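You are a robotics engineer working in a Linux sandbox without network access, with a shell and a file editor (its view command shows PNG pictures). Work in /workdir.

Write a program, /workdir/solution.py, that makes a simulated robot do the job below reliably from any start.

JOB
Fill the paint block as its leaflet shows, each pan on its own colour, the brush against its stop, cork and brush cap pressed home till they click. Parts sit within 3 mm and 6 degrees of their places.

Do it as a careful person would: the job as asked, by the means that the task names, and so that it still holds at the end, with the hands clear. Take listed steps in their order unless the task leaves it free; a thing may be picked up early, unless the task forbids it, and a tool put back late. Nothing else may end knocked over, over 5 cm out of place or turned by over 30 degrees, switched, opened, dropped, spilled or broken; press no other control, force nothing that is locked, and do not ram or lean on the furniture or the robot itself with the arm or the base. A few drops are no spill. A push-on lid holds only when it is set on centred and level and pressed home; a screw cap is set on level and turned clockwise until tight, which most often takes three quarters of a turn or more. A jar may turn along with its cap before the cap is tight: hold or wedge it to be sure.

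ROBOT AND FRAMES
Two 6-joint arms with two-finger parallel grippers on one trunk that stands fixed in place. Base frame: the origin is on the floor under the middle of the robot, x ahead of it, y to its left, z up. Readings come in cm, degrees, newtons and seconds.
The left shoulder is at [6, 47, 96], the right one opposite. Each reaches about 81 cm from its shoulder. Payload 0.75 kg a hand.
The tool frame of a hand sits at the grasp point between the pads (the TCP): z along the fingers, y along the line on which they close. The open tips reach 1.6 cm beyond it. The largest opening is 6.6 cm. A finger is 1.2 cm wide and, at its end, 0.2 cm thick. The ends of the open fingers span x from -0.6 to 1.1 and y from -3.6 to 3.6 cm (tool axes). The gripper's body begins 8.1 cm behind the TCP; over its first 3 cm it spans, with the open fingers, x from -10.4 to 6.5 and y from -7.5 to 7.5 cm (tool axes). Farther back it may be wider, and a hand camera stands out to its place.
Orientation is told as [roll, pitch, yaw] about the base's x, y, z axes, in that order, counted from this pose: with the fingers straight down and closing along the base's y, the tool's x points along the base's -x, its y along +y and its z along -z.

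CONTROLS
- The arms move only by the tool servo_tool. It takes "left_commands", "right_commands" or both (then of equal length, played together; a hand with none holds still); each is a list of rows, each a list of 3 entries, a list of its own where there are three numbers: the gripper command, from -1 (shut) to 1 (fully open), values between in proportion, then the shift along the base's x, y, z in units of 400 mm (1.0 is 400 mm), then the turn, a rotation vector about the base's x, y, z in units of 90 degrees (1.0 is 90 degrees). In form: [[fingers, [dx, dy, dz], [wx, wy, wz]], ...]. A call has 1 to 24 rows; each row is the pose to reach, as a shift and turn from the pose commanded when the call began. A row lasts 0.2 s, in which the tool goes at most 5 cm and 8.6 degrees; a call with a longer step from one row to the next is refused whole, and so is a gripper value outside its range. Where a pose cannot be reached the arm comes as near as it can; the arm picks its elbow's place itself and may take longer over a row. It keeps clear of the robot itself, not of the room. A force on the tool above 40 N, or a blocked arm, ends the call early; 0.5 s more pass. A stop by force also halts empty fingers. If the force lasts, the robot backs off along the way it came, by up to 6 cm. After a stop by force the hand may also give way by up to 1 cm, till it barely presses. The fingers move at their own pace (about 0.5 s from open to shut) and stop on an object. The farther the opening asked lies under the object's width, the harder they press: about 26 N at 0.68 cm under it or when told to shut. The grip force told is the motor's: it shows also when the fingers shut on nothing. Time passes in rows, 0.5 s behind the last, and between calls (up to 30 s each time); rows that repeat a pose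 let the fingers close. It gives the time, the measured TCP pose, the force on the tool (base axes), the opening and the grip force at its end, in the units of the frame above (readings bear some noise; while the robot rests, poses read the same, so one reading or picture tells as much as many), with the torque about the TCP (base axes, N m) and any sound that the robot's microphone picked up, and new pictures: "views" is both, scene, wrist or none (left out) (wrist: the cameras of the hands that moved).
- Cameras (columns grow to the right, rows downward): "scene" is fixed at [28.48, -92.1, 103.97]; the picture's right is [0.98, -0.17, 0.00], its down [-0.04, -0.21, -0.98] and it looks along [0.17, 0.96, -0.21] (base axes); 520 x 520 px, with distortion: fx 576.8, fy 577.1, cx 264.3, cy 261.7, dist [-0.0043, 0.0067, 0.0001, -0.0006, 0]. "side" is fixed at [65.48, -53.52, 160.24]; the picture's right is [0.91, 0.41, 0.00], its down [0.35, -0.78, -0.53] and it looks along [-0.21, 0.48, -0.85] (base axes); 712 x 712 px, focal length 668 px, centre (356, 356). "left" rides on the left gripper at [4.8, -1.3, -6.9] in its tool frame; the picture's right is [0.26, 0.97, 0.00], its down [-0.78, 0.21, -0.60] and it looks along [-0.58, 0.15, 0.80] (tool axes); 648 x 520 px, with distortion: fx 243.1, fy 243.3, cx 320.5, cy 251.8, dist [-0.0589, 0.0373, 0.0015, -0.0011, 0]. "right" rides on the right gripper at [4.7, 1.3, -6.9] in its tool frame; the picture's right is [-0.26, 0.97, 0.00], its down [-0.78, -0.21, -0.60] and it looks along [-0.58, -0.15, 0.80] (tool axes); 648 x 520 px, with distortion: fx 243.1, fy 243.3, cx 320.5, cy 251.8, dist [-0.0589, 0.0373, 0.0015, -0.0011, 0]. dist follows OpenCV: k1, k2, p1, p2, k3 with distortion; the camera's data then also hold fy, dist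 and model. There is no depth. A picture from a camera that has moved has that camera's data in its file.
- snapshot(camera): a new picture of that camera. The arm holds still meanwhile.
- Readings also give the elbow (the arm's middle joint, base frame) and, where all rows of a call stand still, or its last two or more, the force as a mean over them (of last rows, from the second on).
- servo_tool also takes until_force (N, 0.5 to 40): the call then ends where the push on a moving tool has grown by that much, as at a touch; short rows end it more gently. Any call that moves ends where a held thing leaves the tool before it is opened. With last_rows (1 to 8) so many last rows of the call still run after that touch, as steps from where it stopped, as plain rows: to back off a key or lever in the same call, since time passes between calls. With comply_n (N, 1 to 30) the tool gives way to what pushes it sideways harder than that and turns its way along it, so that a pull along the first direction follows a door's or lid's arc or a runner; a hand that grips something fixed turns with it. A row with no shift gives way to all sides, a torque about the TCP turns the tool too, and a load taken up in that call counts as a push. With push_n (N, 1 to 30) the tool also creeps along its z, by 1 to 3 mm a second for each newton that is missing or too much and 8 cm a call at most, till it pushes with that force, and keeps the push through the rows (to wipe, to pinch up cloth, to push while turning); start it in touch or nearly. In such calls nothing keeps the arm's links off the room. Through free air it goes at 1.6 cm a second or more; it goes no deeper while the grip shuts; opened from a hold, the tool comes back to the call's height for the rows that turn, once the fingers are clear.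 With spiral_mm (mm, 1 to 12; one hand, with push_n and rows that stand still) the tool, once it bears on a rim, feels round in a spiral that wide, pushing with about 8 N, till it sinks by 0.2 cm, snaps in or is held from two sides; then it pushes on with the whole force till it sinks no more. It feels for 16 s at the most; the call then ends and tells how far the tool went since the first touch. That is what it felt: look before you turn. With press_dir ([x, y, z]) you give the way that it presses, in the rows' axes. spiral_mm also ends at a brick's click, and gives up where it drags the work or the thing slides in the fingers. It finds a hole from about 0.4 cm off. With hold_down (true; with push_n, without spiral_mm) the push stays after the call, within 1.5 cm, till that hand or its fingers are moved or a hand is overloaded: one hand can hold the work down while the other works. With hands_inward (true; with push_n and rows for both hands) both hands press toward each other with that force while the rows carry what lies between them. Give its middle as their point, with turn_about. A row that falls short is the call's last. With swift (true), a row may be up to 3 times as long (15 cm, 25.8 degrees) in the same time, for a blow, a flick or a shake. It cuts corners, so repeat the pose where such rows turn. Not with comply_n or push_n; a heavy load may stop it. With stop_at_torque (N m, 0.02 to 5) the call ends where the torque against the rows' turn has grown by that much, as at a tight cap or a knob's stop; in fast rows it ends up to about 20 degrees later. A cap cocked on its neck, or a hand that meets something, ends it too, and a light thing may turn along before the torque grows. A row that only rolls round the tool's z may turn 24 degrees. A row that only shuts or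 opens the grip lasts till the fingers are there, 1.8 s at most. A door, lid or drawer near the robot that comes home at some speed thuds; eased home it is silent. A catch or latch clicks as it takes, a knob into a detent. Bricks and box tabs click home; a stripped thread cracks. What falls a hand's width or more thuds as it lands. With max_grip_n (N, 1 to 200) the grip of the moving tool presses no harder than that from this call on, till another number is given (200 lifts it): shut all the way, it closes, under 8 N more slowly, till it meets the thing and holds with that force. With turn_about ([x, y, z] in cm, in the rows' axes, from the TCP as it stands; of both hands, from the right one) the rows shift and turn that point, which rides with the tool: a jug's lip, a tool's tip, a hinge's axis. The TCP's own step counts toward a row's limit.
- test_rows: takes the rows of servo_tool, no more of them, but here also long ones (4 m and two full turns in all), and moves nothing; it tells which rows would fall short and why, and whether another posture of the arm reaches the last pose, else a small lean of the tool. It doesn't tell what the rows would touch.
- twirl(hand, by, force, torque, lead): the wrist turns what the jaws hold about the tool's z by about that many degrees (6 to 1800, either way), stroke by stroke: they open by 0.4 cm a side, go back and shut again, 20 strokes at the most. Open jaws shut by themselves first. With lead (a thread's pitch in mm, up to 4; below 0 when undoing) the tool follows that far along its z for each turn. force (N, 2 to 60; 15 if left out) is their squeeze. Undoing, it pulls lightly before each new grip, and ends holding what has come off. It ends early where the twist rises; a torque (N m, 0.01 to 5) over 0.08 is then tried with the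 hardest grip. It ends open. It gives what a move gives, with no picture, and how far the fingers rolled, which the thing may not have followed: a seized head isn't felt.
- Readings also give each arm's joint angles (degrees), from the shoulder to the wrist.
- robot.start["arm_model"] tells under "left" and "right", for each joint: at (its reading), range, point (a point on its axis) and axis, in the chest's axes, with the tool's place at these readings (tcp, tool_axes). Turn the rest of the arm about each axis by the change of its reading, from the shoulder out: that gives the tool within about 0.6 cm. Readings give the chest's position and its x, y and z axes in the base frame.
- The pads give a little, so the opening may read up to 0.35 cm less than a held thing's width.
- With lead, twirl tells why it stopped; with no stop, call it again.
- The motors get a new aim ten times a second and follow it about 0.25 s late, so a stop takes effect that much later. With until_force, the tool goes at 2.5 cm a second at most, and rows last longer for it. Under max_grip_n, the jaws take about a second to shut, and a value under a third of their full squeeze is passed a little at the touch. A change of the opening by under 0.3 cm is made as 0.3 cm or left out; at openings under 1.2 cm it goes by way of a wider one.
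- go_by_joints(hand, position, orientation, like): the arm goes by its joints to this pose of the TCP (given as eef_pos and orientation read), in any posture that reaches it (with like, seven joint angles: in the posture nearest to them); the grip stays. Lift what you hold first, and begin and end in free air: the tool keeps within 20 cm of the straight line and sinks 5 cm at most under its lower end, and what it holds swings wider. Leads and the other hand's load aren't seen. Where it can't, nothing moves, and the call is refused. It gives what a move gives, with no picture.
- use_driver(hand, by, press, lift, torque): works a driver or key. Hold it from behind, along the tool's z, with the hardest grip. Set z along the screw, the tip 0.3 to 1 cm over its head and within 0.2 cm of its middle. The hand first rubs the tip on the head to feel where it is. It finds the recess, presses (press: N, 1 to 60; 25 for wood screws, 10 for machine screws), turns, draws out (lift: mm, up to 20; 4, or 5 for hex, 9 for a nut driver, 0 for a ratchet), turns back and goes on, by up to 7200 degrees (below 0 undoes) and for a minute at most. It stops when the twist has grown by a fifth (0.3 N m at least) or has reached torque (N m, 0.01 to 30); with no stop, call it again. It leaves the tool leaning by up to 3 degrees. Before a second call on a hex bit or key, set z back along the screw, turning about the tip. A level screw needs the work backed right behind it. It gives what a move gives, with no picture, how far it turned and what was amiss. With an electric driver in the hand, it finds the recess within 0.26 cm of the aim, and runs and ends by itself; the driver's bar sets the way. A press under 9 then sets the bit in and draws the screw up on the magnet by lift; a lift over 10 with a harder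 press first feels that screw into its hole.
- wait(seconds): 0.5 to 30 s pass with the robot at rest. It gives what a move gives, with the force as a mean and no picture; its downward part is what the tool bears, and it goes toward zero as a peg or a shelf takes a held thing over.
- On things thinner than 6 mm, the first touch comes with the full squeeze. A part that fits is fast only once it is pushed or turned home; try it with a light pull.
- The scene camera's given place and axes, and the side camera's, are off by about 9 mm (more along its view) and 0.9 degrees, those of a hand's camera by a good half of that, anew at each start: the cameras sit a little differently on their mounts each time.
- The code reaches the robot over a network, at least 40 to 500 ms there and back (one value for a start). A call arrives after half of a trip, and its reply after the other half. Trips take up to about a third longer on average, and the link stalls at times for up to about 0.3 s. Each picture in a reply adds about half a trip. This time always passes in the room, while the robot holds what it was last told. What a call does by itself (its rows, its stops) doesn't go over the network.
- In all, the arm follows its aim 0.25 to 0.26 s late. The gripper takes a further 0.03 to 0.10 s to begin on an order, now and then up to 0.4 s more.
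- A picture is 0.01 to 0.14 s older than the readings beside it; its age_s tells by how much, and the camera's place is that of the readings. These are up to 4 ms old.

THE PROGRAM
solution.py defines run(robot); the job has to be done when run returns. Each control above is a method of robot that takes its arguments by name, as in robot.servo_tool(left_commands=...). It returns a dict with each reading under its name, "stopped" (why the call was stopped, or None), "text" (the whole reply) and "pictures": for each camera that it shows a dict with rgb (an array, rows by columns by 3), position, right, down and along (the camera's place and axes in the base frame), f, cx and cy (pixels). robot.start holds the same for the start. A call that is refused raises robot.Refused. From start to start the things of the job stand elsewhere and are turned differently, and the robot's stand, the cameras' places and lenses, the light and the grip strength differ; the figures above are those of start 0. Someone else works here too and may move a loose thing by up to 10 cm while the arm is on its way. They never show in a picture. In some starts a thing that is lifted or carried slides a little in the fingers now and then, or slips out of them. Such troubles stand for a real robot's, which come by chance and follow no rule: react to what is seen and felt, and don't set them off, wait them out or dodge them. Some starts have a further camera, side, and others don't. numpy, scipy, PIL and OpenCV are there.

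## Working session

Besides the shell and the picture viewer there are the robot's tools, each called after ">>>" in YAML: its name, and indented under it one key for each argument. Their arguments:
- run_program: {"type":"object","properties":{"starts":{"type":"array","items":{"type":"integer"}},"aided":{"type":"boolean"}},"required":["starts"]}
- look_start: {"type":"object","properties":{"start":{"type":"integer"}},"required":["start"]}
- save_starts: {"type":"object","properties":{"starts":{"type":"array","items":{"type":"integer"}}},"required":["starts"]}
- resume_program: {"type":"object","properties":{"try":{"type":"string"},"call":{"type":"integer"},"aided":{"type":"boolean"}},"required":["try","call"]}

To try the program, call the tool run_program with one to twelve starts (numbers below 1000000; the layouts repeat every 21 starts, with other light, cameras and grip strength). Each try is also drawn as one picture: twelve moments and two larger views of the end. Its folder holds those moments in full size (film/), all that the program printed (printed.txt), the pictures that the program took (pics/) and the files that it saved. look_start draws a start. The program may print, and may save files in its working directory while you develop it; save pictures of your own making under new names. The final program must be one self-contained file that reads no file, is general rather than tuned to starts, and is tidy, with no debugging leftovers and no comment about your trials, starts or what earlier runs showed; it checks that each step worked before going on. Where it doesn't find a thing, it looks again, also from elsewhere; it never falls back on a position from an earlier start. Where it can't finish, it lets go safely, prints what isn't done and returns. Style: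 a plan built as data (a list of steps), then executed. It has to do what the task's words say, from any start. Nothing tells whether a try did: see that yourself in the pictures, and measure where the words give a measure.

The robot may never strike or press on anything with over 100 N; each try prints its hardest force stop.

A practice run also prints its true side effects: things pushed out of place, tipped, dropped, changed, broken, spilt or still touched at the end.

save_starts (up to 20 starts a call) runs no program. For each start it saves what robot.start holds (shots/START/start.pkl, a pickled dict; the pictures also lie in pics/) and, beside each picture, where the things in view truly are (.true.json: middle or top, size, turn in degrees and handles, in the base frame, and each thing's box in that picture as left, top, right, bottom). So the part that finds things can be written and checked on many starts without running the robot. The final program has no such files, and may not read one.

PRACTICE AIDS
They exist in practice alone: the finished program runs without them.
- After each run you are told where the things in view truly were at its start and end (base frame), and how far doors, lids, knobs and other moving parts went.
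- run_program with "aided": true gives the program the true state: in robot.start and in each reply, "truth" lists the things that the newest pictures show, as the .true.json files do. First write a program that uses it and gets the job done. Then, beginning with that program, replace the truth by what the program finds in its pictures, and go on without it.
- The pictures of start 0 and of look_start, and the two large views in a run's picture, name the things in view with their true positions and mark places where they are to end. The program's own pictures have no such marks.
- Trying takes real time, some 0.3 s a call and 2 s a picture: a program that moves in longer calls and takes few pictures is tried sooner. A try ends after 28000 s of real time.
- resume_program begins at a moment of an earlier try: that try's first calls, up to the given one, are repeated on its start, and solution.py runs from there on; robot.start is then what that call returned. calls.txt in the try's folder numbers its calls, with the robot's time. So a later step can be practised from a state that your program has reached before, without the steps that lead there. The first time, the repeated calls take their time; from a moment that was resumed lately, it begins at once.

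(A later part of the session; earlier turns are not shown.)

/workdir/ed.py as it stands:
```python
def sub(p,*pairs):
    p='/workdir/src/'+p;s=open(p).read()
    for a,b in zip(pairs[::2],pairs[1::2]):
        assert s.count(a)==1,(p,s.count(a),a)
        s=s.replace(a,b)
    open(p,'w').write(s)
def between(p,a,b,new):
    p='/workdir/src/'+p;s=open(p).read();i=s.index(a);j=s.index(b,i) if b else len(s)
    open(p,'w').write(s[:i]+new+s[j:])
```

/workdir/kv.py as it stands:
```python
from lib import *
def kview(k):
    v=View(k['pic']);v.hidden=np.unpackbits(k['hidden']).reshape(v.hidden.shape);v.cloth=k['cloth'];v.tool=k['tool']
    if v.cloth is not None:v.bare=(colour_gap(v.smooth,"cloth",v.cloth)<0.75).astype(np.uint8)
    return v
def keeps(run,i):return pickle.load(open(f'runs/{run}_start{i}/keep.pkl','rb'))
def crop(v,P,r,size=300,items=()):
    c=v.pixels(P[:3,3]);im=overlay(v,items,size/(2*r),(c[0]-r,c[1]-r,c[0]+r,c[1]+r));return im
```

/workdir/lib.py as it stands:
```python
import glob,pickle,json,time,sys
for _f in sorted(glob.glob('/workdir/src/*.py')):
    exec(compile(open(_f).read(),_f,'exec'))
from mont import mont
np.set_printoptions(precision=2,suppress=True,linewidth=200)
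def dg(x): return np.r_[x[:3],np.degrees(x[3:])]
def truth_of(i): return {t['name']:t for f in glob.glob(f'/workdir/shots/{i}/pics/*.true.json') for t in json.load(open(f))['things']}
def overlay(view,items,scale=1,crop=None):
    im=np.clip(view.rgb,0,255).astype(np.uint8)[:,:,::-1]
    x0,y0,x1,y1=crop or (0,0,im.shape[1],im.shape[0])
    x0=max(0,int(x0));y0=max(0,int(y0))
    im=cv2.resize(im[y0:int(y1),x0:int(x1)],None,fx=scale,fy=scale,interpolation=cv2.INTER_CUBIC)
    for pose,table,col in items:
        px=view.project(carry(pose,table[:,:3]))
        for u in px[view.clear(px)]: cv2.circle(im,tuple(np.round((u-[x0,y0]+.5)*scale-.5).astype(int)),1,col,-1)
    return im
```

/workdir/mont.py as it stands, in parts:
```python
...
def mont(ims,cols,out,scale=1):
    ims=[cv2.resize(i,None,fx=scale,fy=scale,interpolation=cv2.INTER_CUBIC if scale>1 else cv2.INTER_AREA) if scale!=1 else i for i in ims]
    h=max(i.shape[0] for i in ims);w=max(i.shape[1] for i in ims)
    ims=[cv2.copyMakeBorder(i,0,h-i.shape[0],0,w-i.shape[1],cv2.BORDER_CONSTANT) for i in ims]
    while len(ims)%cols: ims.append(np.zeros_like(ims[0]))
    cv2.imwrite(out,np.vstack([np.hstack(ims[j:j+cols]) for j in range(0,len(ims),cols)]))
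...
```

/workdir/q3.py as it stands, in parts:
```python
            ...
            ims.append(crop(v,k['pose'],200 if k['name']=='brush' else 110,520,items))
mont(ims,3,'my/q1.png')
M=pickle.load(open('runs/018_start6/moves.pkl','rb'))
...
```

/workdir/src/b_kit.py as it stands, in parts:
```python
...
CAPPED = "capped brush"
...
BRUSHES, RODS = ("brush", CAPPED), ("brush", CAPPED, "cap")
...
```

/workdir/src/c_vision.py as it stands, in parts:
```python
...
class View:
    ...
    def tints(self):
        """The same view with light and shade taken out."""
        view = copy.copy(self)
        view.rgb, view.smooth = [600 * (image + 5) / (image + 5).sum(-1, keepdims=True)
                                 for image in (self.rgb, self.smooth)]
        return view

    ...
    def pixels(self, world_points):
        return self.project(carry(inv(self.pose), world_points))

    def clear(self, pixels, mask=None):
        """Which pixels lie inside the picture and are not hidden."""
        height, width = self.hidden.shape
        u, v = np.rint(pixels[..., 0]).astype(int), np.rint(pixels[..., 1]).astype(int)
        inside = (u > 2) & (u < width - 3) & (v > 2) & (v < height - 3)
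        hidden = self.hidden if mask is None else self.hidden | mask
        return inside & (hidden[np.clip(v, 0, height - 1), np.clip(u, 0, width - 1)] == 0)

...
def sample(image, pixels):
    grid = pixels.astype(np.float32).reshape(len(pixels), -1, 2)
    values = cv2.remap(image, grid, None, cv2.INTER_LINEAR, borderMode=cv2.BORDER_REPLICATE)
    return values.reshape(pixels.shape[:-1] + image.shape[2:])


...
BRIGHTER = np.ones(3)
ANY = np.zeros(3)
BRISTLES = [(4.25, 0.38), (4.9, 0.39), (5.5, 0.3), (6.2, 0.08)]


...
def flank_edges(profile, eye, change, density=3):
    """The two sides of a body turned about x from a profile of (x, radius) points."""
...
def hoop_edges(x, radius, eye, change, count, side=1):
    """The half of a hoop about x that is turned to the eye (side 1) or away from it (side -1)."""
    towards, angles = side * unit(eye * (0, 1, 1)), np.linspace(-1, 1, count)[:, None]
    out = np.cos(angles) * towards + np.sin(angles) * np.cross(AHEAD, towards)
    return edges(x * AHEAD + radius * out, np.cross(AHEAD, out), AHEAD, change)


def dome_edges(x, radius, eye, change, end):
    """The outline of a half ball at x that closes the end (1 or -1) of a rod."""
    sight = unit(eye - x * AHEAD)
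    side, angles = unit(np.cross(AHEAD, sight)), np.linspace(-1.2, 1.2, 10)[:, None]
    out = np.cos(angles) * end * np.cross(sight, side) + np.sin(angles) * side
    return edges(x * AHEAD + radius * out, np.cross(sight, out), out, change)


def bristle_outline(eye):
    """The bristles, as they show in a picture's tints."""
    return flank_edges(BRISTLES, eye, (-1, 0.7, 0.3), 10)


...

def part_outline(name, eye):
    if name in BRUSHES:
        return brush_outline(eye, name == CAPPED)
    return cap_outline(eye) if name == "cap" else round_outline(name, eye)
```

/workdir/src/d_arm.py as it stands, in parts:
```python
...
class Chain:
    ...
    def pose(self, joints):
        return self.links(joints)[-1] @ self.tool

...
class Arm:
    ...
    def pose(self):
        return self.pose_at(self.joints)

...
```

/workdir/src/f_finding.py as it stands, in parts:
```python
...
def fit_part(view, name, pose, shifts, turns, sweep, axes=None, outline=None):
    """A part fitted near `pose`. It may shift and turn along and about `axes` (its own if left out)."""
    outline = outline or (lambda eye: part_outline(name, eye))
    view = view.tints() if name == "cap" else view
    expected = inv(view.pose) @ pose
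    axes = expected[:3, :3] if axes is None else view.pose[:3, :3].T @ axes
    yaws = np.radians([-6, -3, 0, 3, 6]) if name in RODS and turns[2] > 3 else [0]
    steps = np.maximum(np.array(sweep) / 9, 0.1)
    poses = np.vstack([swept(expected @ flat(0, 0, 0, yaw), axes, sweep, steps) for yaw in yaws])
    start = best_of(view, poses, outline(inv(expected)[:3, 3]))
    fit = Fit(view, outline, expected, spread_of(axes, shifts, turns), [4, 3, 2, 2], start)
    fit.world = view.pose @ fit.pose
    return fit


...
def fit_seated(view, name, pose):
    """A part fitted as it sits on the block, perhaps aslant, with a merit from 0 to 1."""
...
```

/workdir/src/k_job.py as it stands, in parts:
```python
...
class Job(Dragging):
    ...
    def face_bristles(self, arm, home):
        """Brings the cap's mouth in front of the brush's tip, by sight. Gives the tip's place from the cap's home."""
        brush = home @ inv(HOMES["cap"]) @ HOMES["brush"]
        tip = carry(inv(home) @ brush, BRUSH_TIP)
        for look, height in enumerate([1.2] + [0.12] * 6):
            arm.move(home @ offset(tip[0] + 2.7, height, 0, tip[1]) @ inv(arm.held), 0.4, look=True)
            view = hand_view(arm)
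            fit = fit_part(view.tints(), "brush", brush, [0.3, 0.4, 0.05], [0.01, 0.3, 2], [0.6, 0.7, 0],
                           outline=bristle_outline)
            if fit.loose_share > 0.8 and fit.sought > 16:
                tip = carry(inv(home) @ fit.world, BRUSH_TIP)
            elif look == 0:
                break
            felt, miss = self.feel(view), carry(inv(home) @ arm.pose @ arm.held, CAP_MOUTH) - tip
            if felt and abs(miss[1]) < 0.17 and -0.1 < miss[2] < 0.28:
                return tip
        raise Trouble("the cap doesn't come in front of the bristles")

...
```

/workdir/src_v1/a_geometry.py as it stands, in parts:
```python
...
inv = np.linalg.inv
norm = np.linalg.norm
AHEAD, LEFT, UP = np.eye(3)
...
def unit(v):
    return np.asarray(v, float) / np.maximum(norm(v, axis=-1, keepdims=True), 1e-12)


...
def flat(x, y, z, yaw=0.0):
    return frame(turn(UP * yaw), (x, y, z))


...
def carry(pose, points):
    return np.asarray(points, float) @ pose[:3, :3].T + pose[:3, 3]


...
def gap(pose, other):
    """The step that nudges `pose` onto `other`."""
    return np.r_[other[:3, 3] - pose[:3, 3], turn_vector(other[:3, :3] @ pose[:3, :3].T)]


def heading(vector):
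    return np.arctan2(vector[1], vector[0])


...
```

```bash
cd /workdir && grep -h "faced\|threaded\|pushed\|inspect capped\|snap" runs/019_start*/dev.txt; grep -n TROUBLE runs/019_start5/dev.txt;  grep -n "TROUBLE the brush is not" -B12 runs/019_start5/dev.txt | cut -c1-200; grep -n "TROUBLE" -B12 runs/019_start24/dev.txt | cut -c1-200
```

```text
[68]    faced tip [ 1.4   0.06 -0.02] mouth [2.03 0.12 0.11]
[75]    threaded [ 1.57  0.1  -0.17  0.   -8.88  0.6 ]
[82]    note ['heard: snap'] None
[82]    note ['heard: snap'] None
[83]    pushed [-0.01 -0.15 -0.11 -0.91 -6.69  0.11]
[91]    inspect capped brush [-0.21  0.13  0.02 -0.   -0.23  2.6 ]
[79]    faced tip [1.48 0.13 0.03] mouth [2.26 0.16 0.13]
[86]    threaded [ 1.73  0.09  0.04  0.    0.42 -1.08]
[93]    note ['heard: snap'] None
[93]    note ['heard: snap'] None
[94]    pushed [-0.13 -0.21  0.43 -0.51  3.16 -1.06]
[102]    inspect capped brush [-0.1  -0.13 -0.35  0.    2.62  1.43]
[114]    inspect capped brush [0.01 0.22 0.08 0.   1.65 2.41]
[98]    faced tip [1.48 0.31 0.02] mouth [2.08 0.45 0.11]
[105]    threaded [ 1.6   0.02 -0.07 -0.   -4.13 -0.29]
[112]    note ['heard: snap'] None
[112]    note ['heard: snap'] None
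[113]    pushed [-0.08 -0.18  0.2  -0.83 -2.   -1.14]
[121]    inspect capped brush [ 0.06 -0.02  0.03  0.    2.09 -0.31]
[88]    faced tip [ 1.42 -0.    0.01] mouth [2.12 0.08 0.06]
[95]    threaded [ 1.8   0.03 -0.16 -0.   -6.6  -0.75]
[102]    note ['heard: snap'] None
[102]    note ['heard: snap'] None
[103]    pushed [-0.12 -0.14  0.22 -0.43 -3.87 -1.53]
[111]    inspect capped brush [ 0.05 -0.17  0.03  0.    0.91 -0.67]
[76]    faced tip [ 1.44 -0.07 -0.01] mouth [ 2.13 -0.04  0.13]
[83]    threaded [ 1.59  0.14 -0.07 -0.   -6.37  0.25]
[90]    note ['heard: snap'] None
[90]    note ['heard: snap'] None
[91]    pushed [-0.28 -0.22  0.37 -0.95 -3.7  -0.55]
[99]    inspect capped brush [ 0.07 -0.08 -0.03  0.    1.53  0.06]
[77]    faced tip [1.48 0.18 0.04] mouth [2.16 0.17 0.05]
[84]    threaded [ 1.58 -0.07 -0.2   0.   -5.14 -0.31]
[91]    note ['heard: snap'] None
[91]    note ['heard: snap'] None
[92]    pushed [-0.05 -0.16  0.05 -0.91 -2.35 -1.78]
[100]    inspect capped brush [-1.09 -0.83 -0.08 -0.   -2.43  0.33]
[125]    inspect capped brush [-0.15 -0.07 -0.28 -0.    2.83 -0.13]
[138]    inspect capped brush [-0.06 -0.18 -0.06 -0.    0.78 -3.07]
[153]    inspect capped brush [-0.05 -0.2   0.03  0.    0.77 -3.  ]
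[92]    faced tip [ 1.42 -0.14 -0.  ] mouth [ 2.16 -0.2  -0.03]
[99]    threaded [ 1.65  0.06 -0.11  0.   -5.81 -0.31]
[140]    faced tip [1.43 0.35 0.  ] mouth [2.05 0.42 0.16]
[147]    threaded [ 1.58  0.02 -0.15  0.   -7.56  0.14]
[195]    faced tip [1.43 0.05 0.  ] mouth [ 2.21  0.16 -0.04]
[202]    threaded [ 1.88 -0.03  0.03 -0.   -2.97 -0.73]
[85]    faced tip [ 1.49 -0.15  0.03] mouth [ 2.22 -0.19  0.27]
[92]    threaded [ 1.43 -0.09 -0.26  0.    0.01 -1.05]
[99]    note ['heard: snap'] None
[99]    note ['heard: snap'] None
[100]    pushed [-0.54 -0.21  0.25 -0.52  2.74 -2.07]
[108]    inspect capped brush [ 0.    0.07  0.01 -0.    2.61  0.24]
126:[104] TROUBLE the left arm can't reach there ['act', 'cap_brush', 'g', 'push_on', 'touch', 'descend', 'reach', 'move', 'line', 'through']
142:[114] TROUBLE the brush is not in its place ['act', 'lay', 'g', 'inspect']
196:[152] TROUBLE the left arm can't reach there ['act', 'cap_brush', 'g', 'push_on', 'touch', 'descend', 'reach', 'move', 'line', 'through']
232:[182] TROUBLE the right arm stopped: stopped in row 6 (right hand): the held thing left the tool; the commanded pose is now the measured one ['act', 'cap_brush', 'bring', 'travel', '_follow', 'follow']
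261:[207] TROUBLE the left arm can't reach there ['act', 'cap_brush', 'g', 'push_on', 'touch', 'descend', 'reach', 'move', 'line', 'through']
130-[111]    press [('right', array([0., 0., 0.]), array([ 41.81, -23.82,  74.45]), [2.6, 1.6, -1.9])]
131-[113]    block right 0.00/0.00 0 [-0.2   0.99  0.    0.   -0.   -0.  ]
132-[113]    sight cap 0.78 0.72 [ 40.65 -24.56  74.63] [-0.    0.02 -0.04  0.   -0.07 -1.85]
133-[113]    put down
134-[113] == look over the table t 38
135-[113] block [ 46.12  -1.34 -86.48] front 35.75 {'orange': [72.3, 27.1], 'yellow': [59.0, 21.9], 'blue': [52.9, 19.4], 'purple': [40.2, 22.9], 'pink': [60.7, 13.1], 'black': [48.8, 28.8], 'green': 
136-[113] == draw the block near t 38
137-[113] == seat the dish t 38
138-[113] == lay the brush against its stop t 38
139-[114]    block right 0.95/0.98 228 [ 0.    0.06 -0.01 -0.04  0.06 -0.03]
140-[114]    seated? brush 0.40 0.13 [ 0.2  -0.46  0.26 -0.85 -0.05  2.54]
141-[114]    LOST brush
142:[114] TROUBLE the brush is not in its place ['act', 'lay', 'g', 'inspect']
75-[54] == lay the brush against its stop t 35
76-[54] pick brush right at [ 41.63 -18.03  75.17] lean 15 swerve -117
77-[55]    block right 0.92/0.95 165 [ 0.08 -0.12 -0.02  0.03 -0.04 -0.04]
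78-[55]    sight brush 0.87 0.77 [ 41.65 -18.06  75.22] [ 0.01 -0.03  0.05  0.51  0.11 -0.27]
79-[58]    picked True 1.15 [-0.06  0.   -0.01  0.25 -0.06 -0.17]
80-[59]    block right 0.92/0.97 165 [-0.02  0.14 -0.02 -0.02 -0.04 -0.06]
81-[59]    feel brush 0.73 [-0.02 -0.06 -0.1   0.    0.65  0.33]
82-[63]    guide swerve -147 [0.54 0.18 0.3 ] F[-1 -2  4] | [-0.2   0.21  0.23] F[-5 -9  2] | [-0.37  0.32  0.14] F[ 1 -1 10]
83-[64]    press [('right', array([0., 0., 0.]), array([39.27,  4.81, 76.46]), [-1.2, -2.2, 0.1])]
84-[66]    block right 0.95/0.99 238 [ 0.07  0.17  0.01 -0.14 -0.09 -0.64]
85-[66]    seated? brush 0.74 0.73 [ 0.33  0.24 -0.1   1.99 -0.02 -0.86]
86-[66]    inspect brush [-0.24  0.33 -0.1   0.    1.99 -0.87]
87:[66] TROUBLE the brush doesn't lie against its stop ['act', 'lay']
```

```bash
cd /workdir && cat > q4.py <<'E'
from kv import *
ims=[]
def po(n,v,p):return (inv(v.pose)@p,part_outline(n,carry(inv(p),v.pose[:3,3])))
for i,n in ((4,100),(4,125),(24,66),(4,75),(4,84),(4,112)):
    for k in keeps('019',i):
        if k['n']==n:
            v=kview(k)
            items=[(*po(k['name'],v,p),c) for p,c in((k['fit'],(0,0,255)),)]
            ims.append(overlay(v,items,1,(150,0,470,420)))
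            t=v.tints();t.rgb=np.repeat(((t.smooth[...,1:2]-205)*5+100),3,2);ims.append(overlay(t,[],1,(150,0,470,420)));break
mont(ims,6,'my/q1.png')
E
python q4.py
```

```text
(no output)
```

View /workdir/my/q1.png

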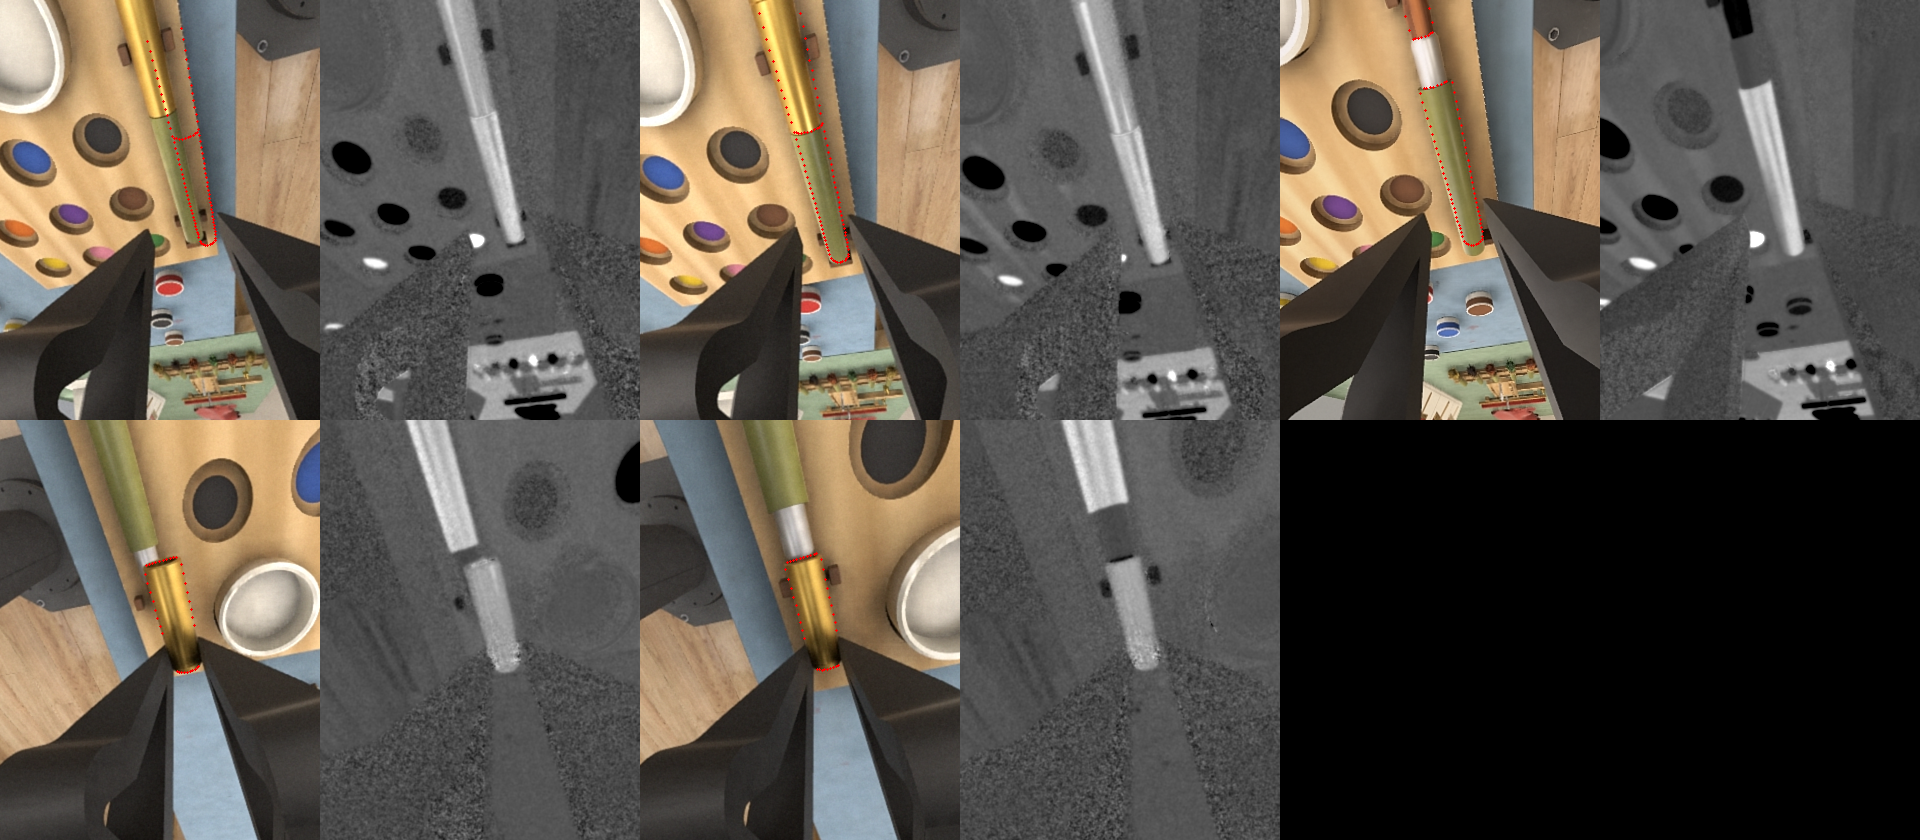

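```bash
cd /workdir && python - <<'E'
from ed import *
sub('c_vision.py','''        view.rgb, view.smooth = [600 * (image + 5) / (image + 5).sum(-1, keepdims=True)
''','''        view.rgb, view.smooth = [1500 * (image + 5) / (image + 5).sum(-1, keepdims=True)
''','''ANY = np.zeros(3)
BRISTLES = [(4.25, 0.38), (4.9, 0.39), (5.5, 0.3), (6.2, 0.08)]
''','''GREENER = np.array([0.0, 1.0, 0.0])
ANY = np.zeros(3)
''')
between('c_vision.py','def bristle_outline','def part_outline','''# Rods are fitted to tints. There the handle and the cap are greener, and the bristles less green, than all around.

def bristle_outline(eye, density=10):
    return flank_edges([(4.25, 0.38), (4.9, 0.39), (5.5, 0.3), (6.2, 0.08)], eye, GREENER, density)


def brush_outline(eye, capped):
    """The brush, in a frame at its middle with x toward its tip."""
    table = [flank_edges([(-5.65, RB), (2.8, RB)], eye, -GREENER), dome_edges(-5.65, RB, eye, -GREENER, -1)]
    if capped:
        table += [flank_edges([(2.9, RC), (6.6, RC)], eye, -GREENER), hoop_edges(2.7, 0.65, eye, (1, 0, -1), 10)]
    else:
        table += [bristle_outline(eye, 3), hoop_edges(2.8, 0.5 if eye[0] > 2.8 else 0.65, eye, -GREENER, 8),
                  hoop_edges(4.2, 0.39 if eye[0] > 4.2 else 0.48, eye, (1, -0.5, -0.5), 8)]
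    return np.vstack(table)


def cap_outline(eye):
    """The cap, in a frame at its middle with x toward its closed end."""
    table = [flank_edges([(-2.05, RC), (1.9, RC)], eye, -GREENER)] * 2
    for end, radius in ((-1, 0.65), (1, 0.55)):
        table.append(hoop_edges(2.1 * end, radius, eye, -end * GREENER, 10, -1 if end * eye[0] > 2.1 else 1))
    return np.vstack(table)


RB, RC = 0.64, 0.65


''')
sub('f_finding.py','view = view.tints() if name == "cap" else view','view = view.tints() if name in RODS else view')
sub('k_job.py','fit_part(view.tints(), "brush", brush, [0.3, 0.4, 0.05], [0.01, 0.3, 2], [0.6, 0.7, 0],\n                           outline=bristle_outline)','fit_part(view, "brush", brush, [0.3, 0.4, 0.05], [0.01, 0.3, 2], [0.6, 0.7, 0],\n                           outline=bristle_outline)')
E
cat > q5.py <<'E'
from kv import *
import lib
K=[]
for run in('018','019'):
  for i in (1,2,3,4,5,6,24,26):
    txt=open(f'runs/{run}_start{i}/dev.txt').read()
    for k in keeps(run,i):
        n=k['n'];k['id']=(run,i,n)
        if k['tag']=='seated' and k['name'] in RODS and f'[{n}]    inspect' in txt:
            if K and K[-1][1]['id']==k['id']:continue
            K.append((k['name'],k))
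        if k['tag']=='feel' and f'[{n}]    threaded' in txt:K.append(('thread',k))
        elif k['tag']=='feel':K.append(('feel '+k['name'],k))
        if k['tag']=='mouth':K.append(('mouth',k))
def run(kind,show=False):
    out=[]
    for kd,k in K:
        if kd!=kind:continue
        v=kview(k);P=k['pose']
        if kind in BRUSHES:f=fit_seated(v,kind,P)
        elif kind=='mouth':f=fit_part(v,'cap',flat(*P[:2,3],74.65,heading(P[:3,0])),[1,1,.3],[.01,5,6],[.5,.5,0]);P=flat(*P[:2,3],74.65,heading(P[:3,0]))
        else:f=fit_part(v,k['name'],P,[.4,.06,.2],[.01,8,1.5],[.4,0,.4])
        out.append(np.r_[dg(gap(np.eye(4),inv(P)@f.world))[[0,1,2,4,5]],f.share,f.loose_share])
        if show:print(k['id'],out[-1])
    out=np.array(out);print(kind,len(out),'med',np.median(out,0),'sd',out.std(0),'min share',out[:,-2:].min(0))
if __name__=='__main__':
  for rb,rc in((.64,.65),(.63,.635),(.65,.66)):
    lib.RB,lib.RC=rb,rc;print(rb,rc)
    for kind in('brush',CAPPED,'thread','mouth','feel brush','feel cap','feel capped brush'):run(kind)
E
python q5.py
```

```text
0.64 0.65
brush 44 med [-0.09  0.07  0.14  0.13 -0.14  0.76  0.85] sd [0.09 0.09 0.11 0.86 0.66 0.06 0.05] min share [0.62 0.74]
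capped brush 11 med [-0.15  0.07 -0.32  3.51 -0.2   0.68  0.85] sd [0.29 0.04 0.14 0.85 0.53 0.05 0.05] min share [0.62 0.75]
thread 10 med [-0.05 -0.01 -0.18 -4.79  0.38  0.64  0.9 ] sd [0.09 0.03 0.09 2.23 0.73 0.07 0.1 ] min share [0.55 0.67]
mouth 42 med [ 0.61 -0.03 -0.58 -3.53  0.64  0.76  0.91] sd [0.28 0.13 0.2  1.96 1.22 0.13 0.11] min share [0.38 0.56]
feel brush 43 med [ 0.03 -0.01  0.04  0.37  0.11  0.63  0.76] sd [0.05 0.03 0.07 0.68 0.44 0.08 0.07] min share [0.41 0.56]
feel cap 134 med [ 0.02 -0.02 -0.14 -2.79  0.35  0.71  0.89] sd [0.05 0.02 0.09 2.98 0.71 0.13 0.12] min share [0.44 0.51]
feel capped brush 7 med [ 0.37  0.05 -0.11  0.33  0.01  0.52  0.64] sd [0.33 0.02 0.1  1.3  0.36 0.06 0.05] min share [0.42 0.56]
0.63 0.635
brush 44 med [-0.09  0.06  0.17  0.12 -0.09  0.77  0.86] sd [0.09 0.09 0.07 0.55 0.57 0.06 0.05] min share [0.64 0.72]
capped brush 11 med [-0.07  0.05 -0.15  2.83 -0.32  0.71  0.86] sd [0.28 0.04 0.15 0.88 0.56 0.05 0.05] min share [0.59 0.76]
thread 10 med [-0.05 -0.01 -0.15 -4.84  0.06  0.73  0.96] sd [0.09 0.02 0.11 3.57 0.54 0.1  0.05] min share [0.57 0.85]
mouth 42 med [ 0.47 -0.02 -0.44 -2.58  0.59  0.79  0.95] sd [0.29 0.11 0.21 2.14 1.09 0.13 0.1 ] min share [0.49 0.57]
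feel brush 43 med [ 0.04 -0.01  0.05  0.35  0.16  0.67  0.79] sd [0.05 0.03 0.07 0.74 0.39 0.08 0.07] min share [0.48 0.62]
feel cap 134 med [ 0.01 -0.01 -0.07 -0.35  0.11  0.8   0.93] sd [0.05 0.02 0.09 3.08 0.7  0.13 0.11] min share [0.48 0.55]
feel capped brush 7 med [ 0.45  0.04 -0.02  0.25 -0.    0.52  0.6 ] sd [0.32 0.01 0.1  1.43 0.33 0.07 0.05] min share [0.44 0.54]
0.65 0.66
brush 44 med [-0.09  0.07  0.13  0.03 -0.21  0.74  0.84] sd [0.09 0.09 0.13 1.03 0.56 0.06 0.06] min share [0.61 0.71]
capped brush 11 med [-0.2   0.08 -0.35  4.12 -0.37  0.7   0.88] sd [0.28 0.04 0.08 0.78 0.39 0.04 0.05] min share [0.66 0.74]
thread 10 med [-0.05 -0.01 -0.17 -5.34  0.26  0.57  0.76] sd [0.1  0.03 0.11 2.38 1.03 0.06 0.11] min share [0.49 0.66]
mouth 42 med [ 0.7  -0.04 -0.64 -3.9   0.81  0.77  0.91] sd [0.28 0.14 0.19 2.   1.26 0.13 0.11] min share [0.35 0.56]
feel brush 43 med [ 0.03 -0.02  0.03  0.32  0.18  0.59  0.73] sd [0.05 0.04 0.06 0.55 0.46 0.09 0.07] min share [0.39 0.56]
feel cap 134 med [ 0.02 -0.02 -0.17 -4.44  0.6   0.69  0.84] sd [0.05 0.03 0.1  3.27 0.68 0.12 0.13] min share [0.4  0.49]
feel capped brush 7 med [ 0.38  0.06 -0.14  1.02  0.1   0.51  0.63] sd [0.33 0.01 0.08 1.48 0.33 0.04 0.07] min share [0.42 0.48]
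```

```bash
cd /workdir && cat > q6.py <<'E'
from q5 import *
def profile(v,P,xs):
    eye=carry(inv(P),v.pose[:3,3]);t=unit(eye*(0,1,1));s=np.cross(AHEAD,t);ys=np.arange(-1.2,1.201,.01)
    pts=xs[:,None,None]*AHEAD+ys[None,:,None]*s;px=v.pixels(carry(P,pts));g=sample(v.tints().smooth[...,1].copy(),px);ok=v.clear(px)
    g=cv2.blur(g,(1,5));out=[];D=norm(eye[1:])
    for row,o in zip(g,ok):
        if not o[25:-25].all():out.append((np.nan,np.nan));continue
        e=[]
        for side in(row[120:],row[120::-1]):
            hi=np.median(side[25:50]);lo=np.median(side[80:95]);k=40+np.argmax(side[40:]<(hi+lo)/2);e.append(k*.01-.005 if hi-lo>20 else np.nan)
        w=(e[0]+e[1])/2;out.append((w*D/np.hypot(D,w),(e[0]-e[1])/2))
    return np.array(out),g
for kind,xs in((CAPPED,np.arange(-6.4,7.2,.05)),('brush',np.arange(-6.4,3.2,.05)),('mouth',np.arange(-2.4,2.4,.05)),('thread',np.arange(-2.4,2.4,.05))):
    A=[];ims=[]
    for kd,k in K:
        if kd!=kind:continue
        v=kview(k);P=k['pose']
        if kind=='mouth':P=flat(*P[:2,3],74.65,heading(P[:3,0]))
        a,g=profile(v,P,xs);A.append(a[:,0]);ims.append(np.clip((g-470)*2.5,0,255).astype(np.uint8))
    A=np.array(A);print(kind);st=8 if kind in BRUSHES else 4
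    with np.printoptions(precision=3):print(np.c_[xs,np.nanmedian(A,0),np.nanstd(A,0)][::st].T)
    mont(ims[:8],8,f'my/p_{kind[:3]}.png')
mont([cv2.imread(f'my/p_{k}.png') for k in('cap','bru','mou','thr')],1,'my/q1.png')
E
python q6.py 2>/dev/null
```

```text
capped brush
[[-6.4   -6.    -5.6   -5.2   -4.8   -4.4   -4.    -3.6   -3.2   -2.8   -2.4   -2.    -1.6   -1.2   -0.8   -0.4   -0.     0.4    0.8    1.2    1.6    2.     2.4    2.8    3.2    3.6    4.     4.4
   4.8    5.2    5.6    6.     6.4    6.8  ]
 [ 0.564  0.594  0.564  0.559  0.599  0.674  0.694  0.614  0.592  0.594  0.602  0.604  0.599  0.609  0.614  0.614  0.619  0.624  0.624  0.629  0.629  0.634  0.629  0.559  0.554  0.564  0.564  0.564
   0.587  0.607  0.569  0.569    nan    nan]
 [ 0.027  0.053  0.021  0.019  0.011  0.02   0.016  0.024  0.018  0.021  0.021  0.019  0.013  0.013  0.01   0.009  0.012  0.008  0.009  0.011  0.009  0.01   0.006  0.035  0.033  0.012  0.015  0.012
   0.011  0.012  0.014  0.023    nan    nan]]
brush
[[-6.4   -6.    -5.6   -5.2   -4.8   -4.4   -4.    -3.6   -3.2   -2.8   -2.4   -2.    -1.6   -1.2   -0.8   -0.4   -0.     0.4    0.8    1.2    1.6    2.     2.4    2.8    3.2  ]
 [ 0.559  0.564  0.569  0.567  0.601  0.678  0.698  0.631  0.594  0.589  0.596  0.599  0.599  0.609  0.614  0.619  0.621  0.624  0.624  0.629  0.629  0.629  0.634  0.639    nan]
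 [ 0.031  0.026  0.02   0.017  0.017  0.009  0.016  0.024  0.012  0.009  0.009  0.013  0.013  0.012  0.011  0.012  0.01   0.008  0.009  0.009  0.007  0.007  0.006  0.       nan]]
mouth
[[-2.4   -2.2   -2.    -1.8   -1.6   -1.4   -1.2   -1.    -0.8   -0.6   -0.4   -0.2   -0.     0.2    0.4    0.6    0.8    1.     1.2    1.4    1.6    1.8    2.     2.2  ]
 [ 0.559  0.588  0.598  0.604  0.594  0.594  0.589  0.589  0.584  0.588  0.586  0.584  0.584  0.579  0.579  0.579  0.579  0.574  0.576  0.574  0.569  0.564  0.554  0.539]
 [ 0.023  0.018  0.02   0.025  0.014  0.015  0.017  0.02   0.02   0.021  0.021  0.021  0.021  0.02   0.018  0.018  0.021  0.021  0.023  0.023  0.022  0.022  0.024  0.027]]
thread
[[-2.4   -2.2   -2.    -1.8   -1.6   -1.4   -1.2   -1.    -0.8   -0.6   -0.4   -0.2   -0.     0.2    0.4    0.6    0.8    1.     1.2    1.4    1.6    1.8    2.     2.2  ]
 [   nan    nan  0.584  0.589  0.618  0.616  0.611  0.584  0.584  0.591  0.591  0.589  0.594  0.586  0.589  0.584    nan    nan    nan    nan    nan    nan    nan    nan]
 [   nan    nan  0.016  0.018  0.014  0.017  0.023  0.018  0.017  0.018  0.018  0.021  0.02   0.018  0.014  0.012    nan    nan    nan    nan    nan    nan    nan    nan]]
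```

View /workdir/my/q1.png

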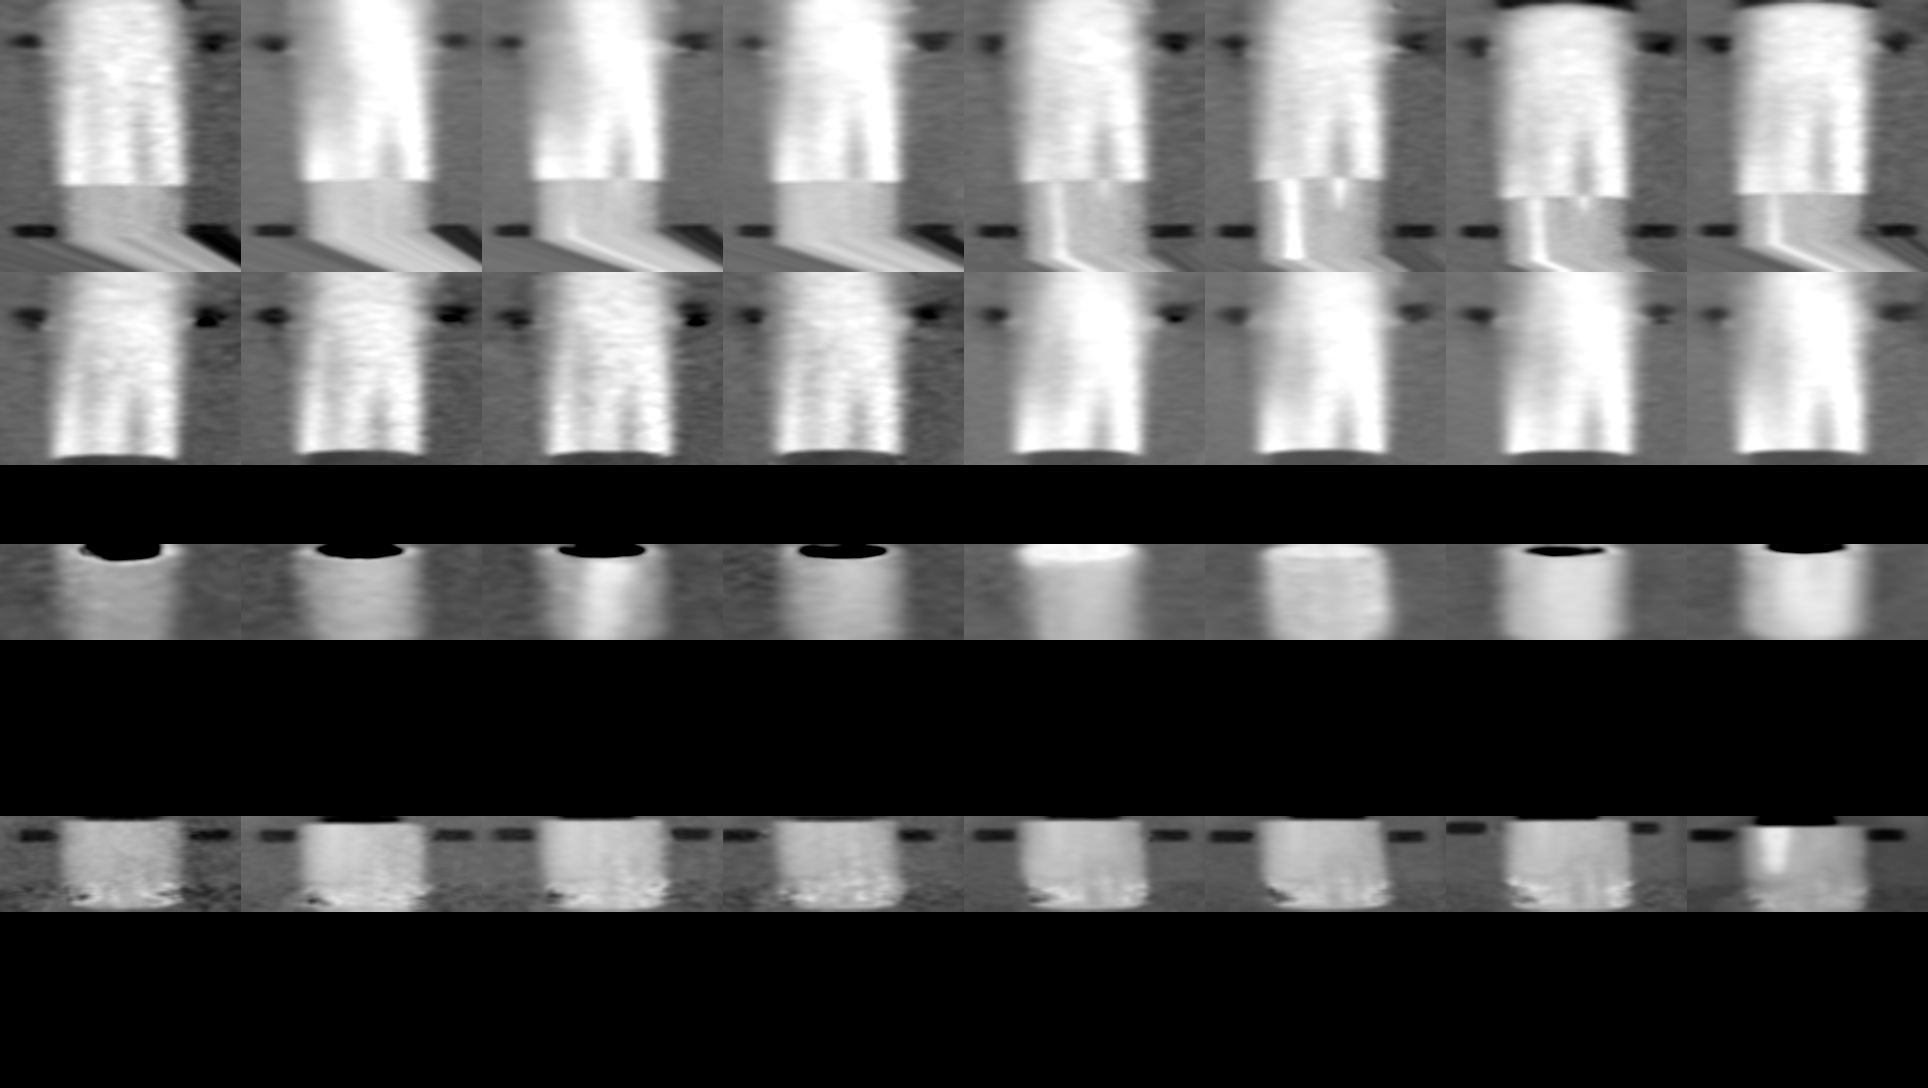

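```bash
cd /workdir && python - <<'E'
from ed import *
sub('c_vision.py','flank_edges([(-5.65, RB), (2.8, RB)], eye, -GREENER), dome_edges(-5.65, RB, eye, -GREENER, -1)','flank_edges([(-5.65, RA), (2.8, RB)], eye, -GREENER), dome_edges(RD, RA, eye, -GREENER, -1)',
'[(2.9, RC), (6.6, RC)]','[(2.9, RE), (6.6, RE)]','for end, radius in ((-1, 0.65), (1, 0.55))','for end, radius in ((-1, RC), (1, 0.55))','RB, RC = 0.64, 0.65','RA, RB, RC, RD, RE = 0.6, 0.64, 0.59, -5.65, 0.58')
E
cat > q7.py <<'E'
from q5 import *
for r in((.6,.64,.59,-5.65,.58),(.59,.635,.6,-5.7,.57),(.61,.64,.58,-5.75,.59)):
    lib.RA,lib.RB,lib.RC,lib.RD,lib.RE=r;print(r)
    for kind in('brush',CAPPED,'thread','mouth','feel brush','feel cap','feel capped brush'):run(kind)
E
python q7.py
```

```text
(0.6, 0.64, 0.59, -5.65, 0.58)
brush 44 med [-0.09  0.05  0.17  0.49 -0.02  0.73  0.86] sd [0.08 0.09 0.07 0.8  0.54 0.06 0.05] min share [0.57 0.72]
capped brush 11 med [ 0.05  0.04  0.11  1.59 -0.49  0.7   0.87] sd [0.27 0.03 0.17 0.56 0.51 0.05 0.04] min share [0.63 0.78]
thread 10 med [-0.08  0.03  0.06  3.54 -1.19  0.77  0.92] sd [0.1  0.02 0.1  3.5  0.68 0.08 0.04] min share [0.64 0.86]
mouth 42 med [-0.03  0.02 -0.08  0.23 -0.07  0.82  0.97] sd [0.33 0.05 0.23 2.45 0.8  0.12 0.09] min share [0.54 0.6 ]
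feel brush 43 med [ 0.03 -0.02  0.06  0.65  0.16  0.64  0.8 ] sd [0.05 0.03 0.06 0.79 0.39 0.08 0.06] min share [0.43 0.63]
feel cap 134 med [ 0.01  0.03  0.17  7.84 -1.02  0.81  0.92] sd [0.07 0.02 0.13 3.52 0.84 0.12 0.1 ] min share [0.48 0.57]
feel capped brush 7 med [ 0.01  0.03  0.07 -3.73 -0.53  0.45  0.58] sd [0.29 0.02 0.07 2.92 0.39 0.07 0.07] min share [0.31 0.49]
(0.59, 0.635, 0.6, -5.7, 0.57)
brush 44 med [-0.09  0.04  0.17  0.32  0.06  0.73  0.86] sd [0.08 0.09 0.06 0.84 0.51 0.07 0.06] min share [0.57 0.73]
capped brush 11 med [ 0.03  0.02  0.15  1.1  -0.15  0.69  0.87] sd [0.27 0.04 0.15 1.14 0.52 0.05 0.05] min share [0.63 0.78]
thread 10 med [-0.08  0.02 -0.02  1.45 -0.8   0.8   0.9 ] sd [0.1  0.02 0.08 2.93 0.55 0.09 0.06] min share [0.7  0.84]
mouth 42 med [ 0.08  0.   -0.15 -0.44  0.07  0.82  0.97] sd [0.29 0.06 0.2  2.31 0.85 0.13 0.1 ] min share [0.51 0.6 ]
feel brush 43 med [ 0.03 -0.02  0.05  0.59  0.15  0.64  0.81] sd [0.05 0.02 0.07 0.83 0.37 0.08 0.07] min share [0.48 0.63]
feel cap 134 med [ 0.02  0.02  0.11  6.28 -0.81  0.82  0.93] sd [0.06 0.02 0.12 3.48 0.83 0.12 0.1 ] min share [0.52 0.58]
feel capped brush 7 med [ 0.28  0.04 -0.06  2.   -0.24  0.45  0.6 ] sd [0.2  0.02 0.23 4.64 0.44 0.07 0.06] min share [0.35 0.51]
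(0.61, 0.64, 0.58, -5.75, 0.59)
brush 44 med [-0.08  0.06  0.15 -0.15 -0.11  0.77  0.87] sd [0.08 0.09 0.07 0.79 0.54 0.06 0.06] min share [0.63 0.74]
capped brush 11 med [-0.    0.02 -0.01  1.47 -0.48  0.73  0.87] sd [0.28 0.04 0.14 1.03 0.51 0.05 0.04] min share [0.61 0.79]
thread 10 med [-0.08  0.03  0.13  6.42 -1.28  0.73  0.93] sd [0.1  0.02 0.11 2.74 0.66 0.1  0.04] min share [0.64 0.87]
mouth 42 med [-0.14  0.03  0.01  1.22 -0.39  0.82  0.97] sd [0.35 0.05 0.22 2.72 0.89 0.12 0.1 ] min share [0.51 0.57]
feel brush 43 med [ 0.03 -0.02  0.04  0.27  0.12  0.66  0.8 ] sd [0.05 0.03 0.07 0.77 0.4  0.08 0.07] min share [0.47 0.61]
feel cap 134 med [ 0.01  0.04  0.23  9.53 -1.23  0.77  0.91] sd [0.08 0.02 0.15 3.99 0.85 0.11 0.11] min share [0.46 0.59]
feel capped brush 7 med [ 0.01  0.03  0.03 -2.62 -0.26  0.47  0.57] sd [0.24 0.02 0.05 3.15 0.47 0.08 0.06] min share [0.34 0.54]
```

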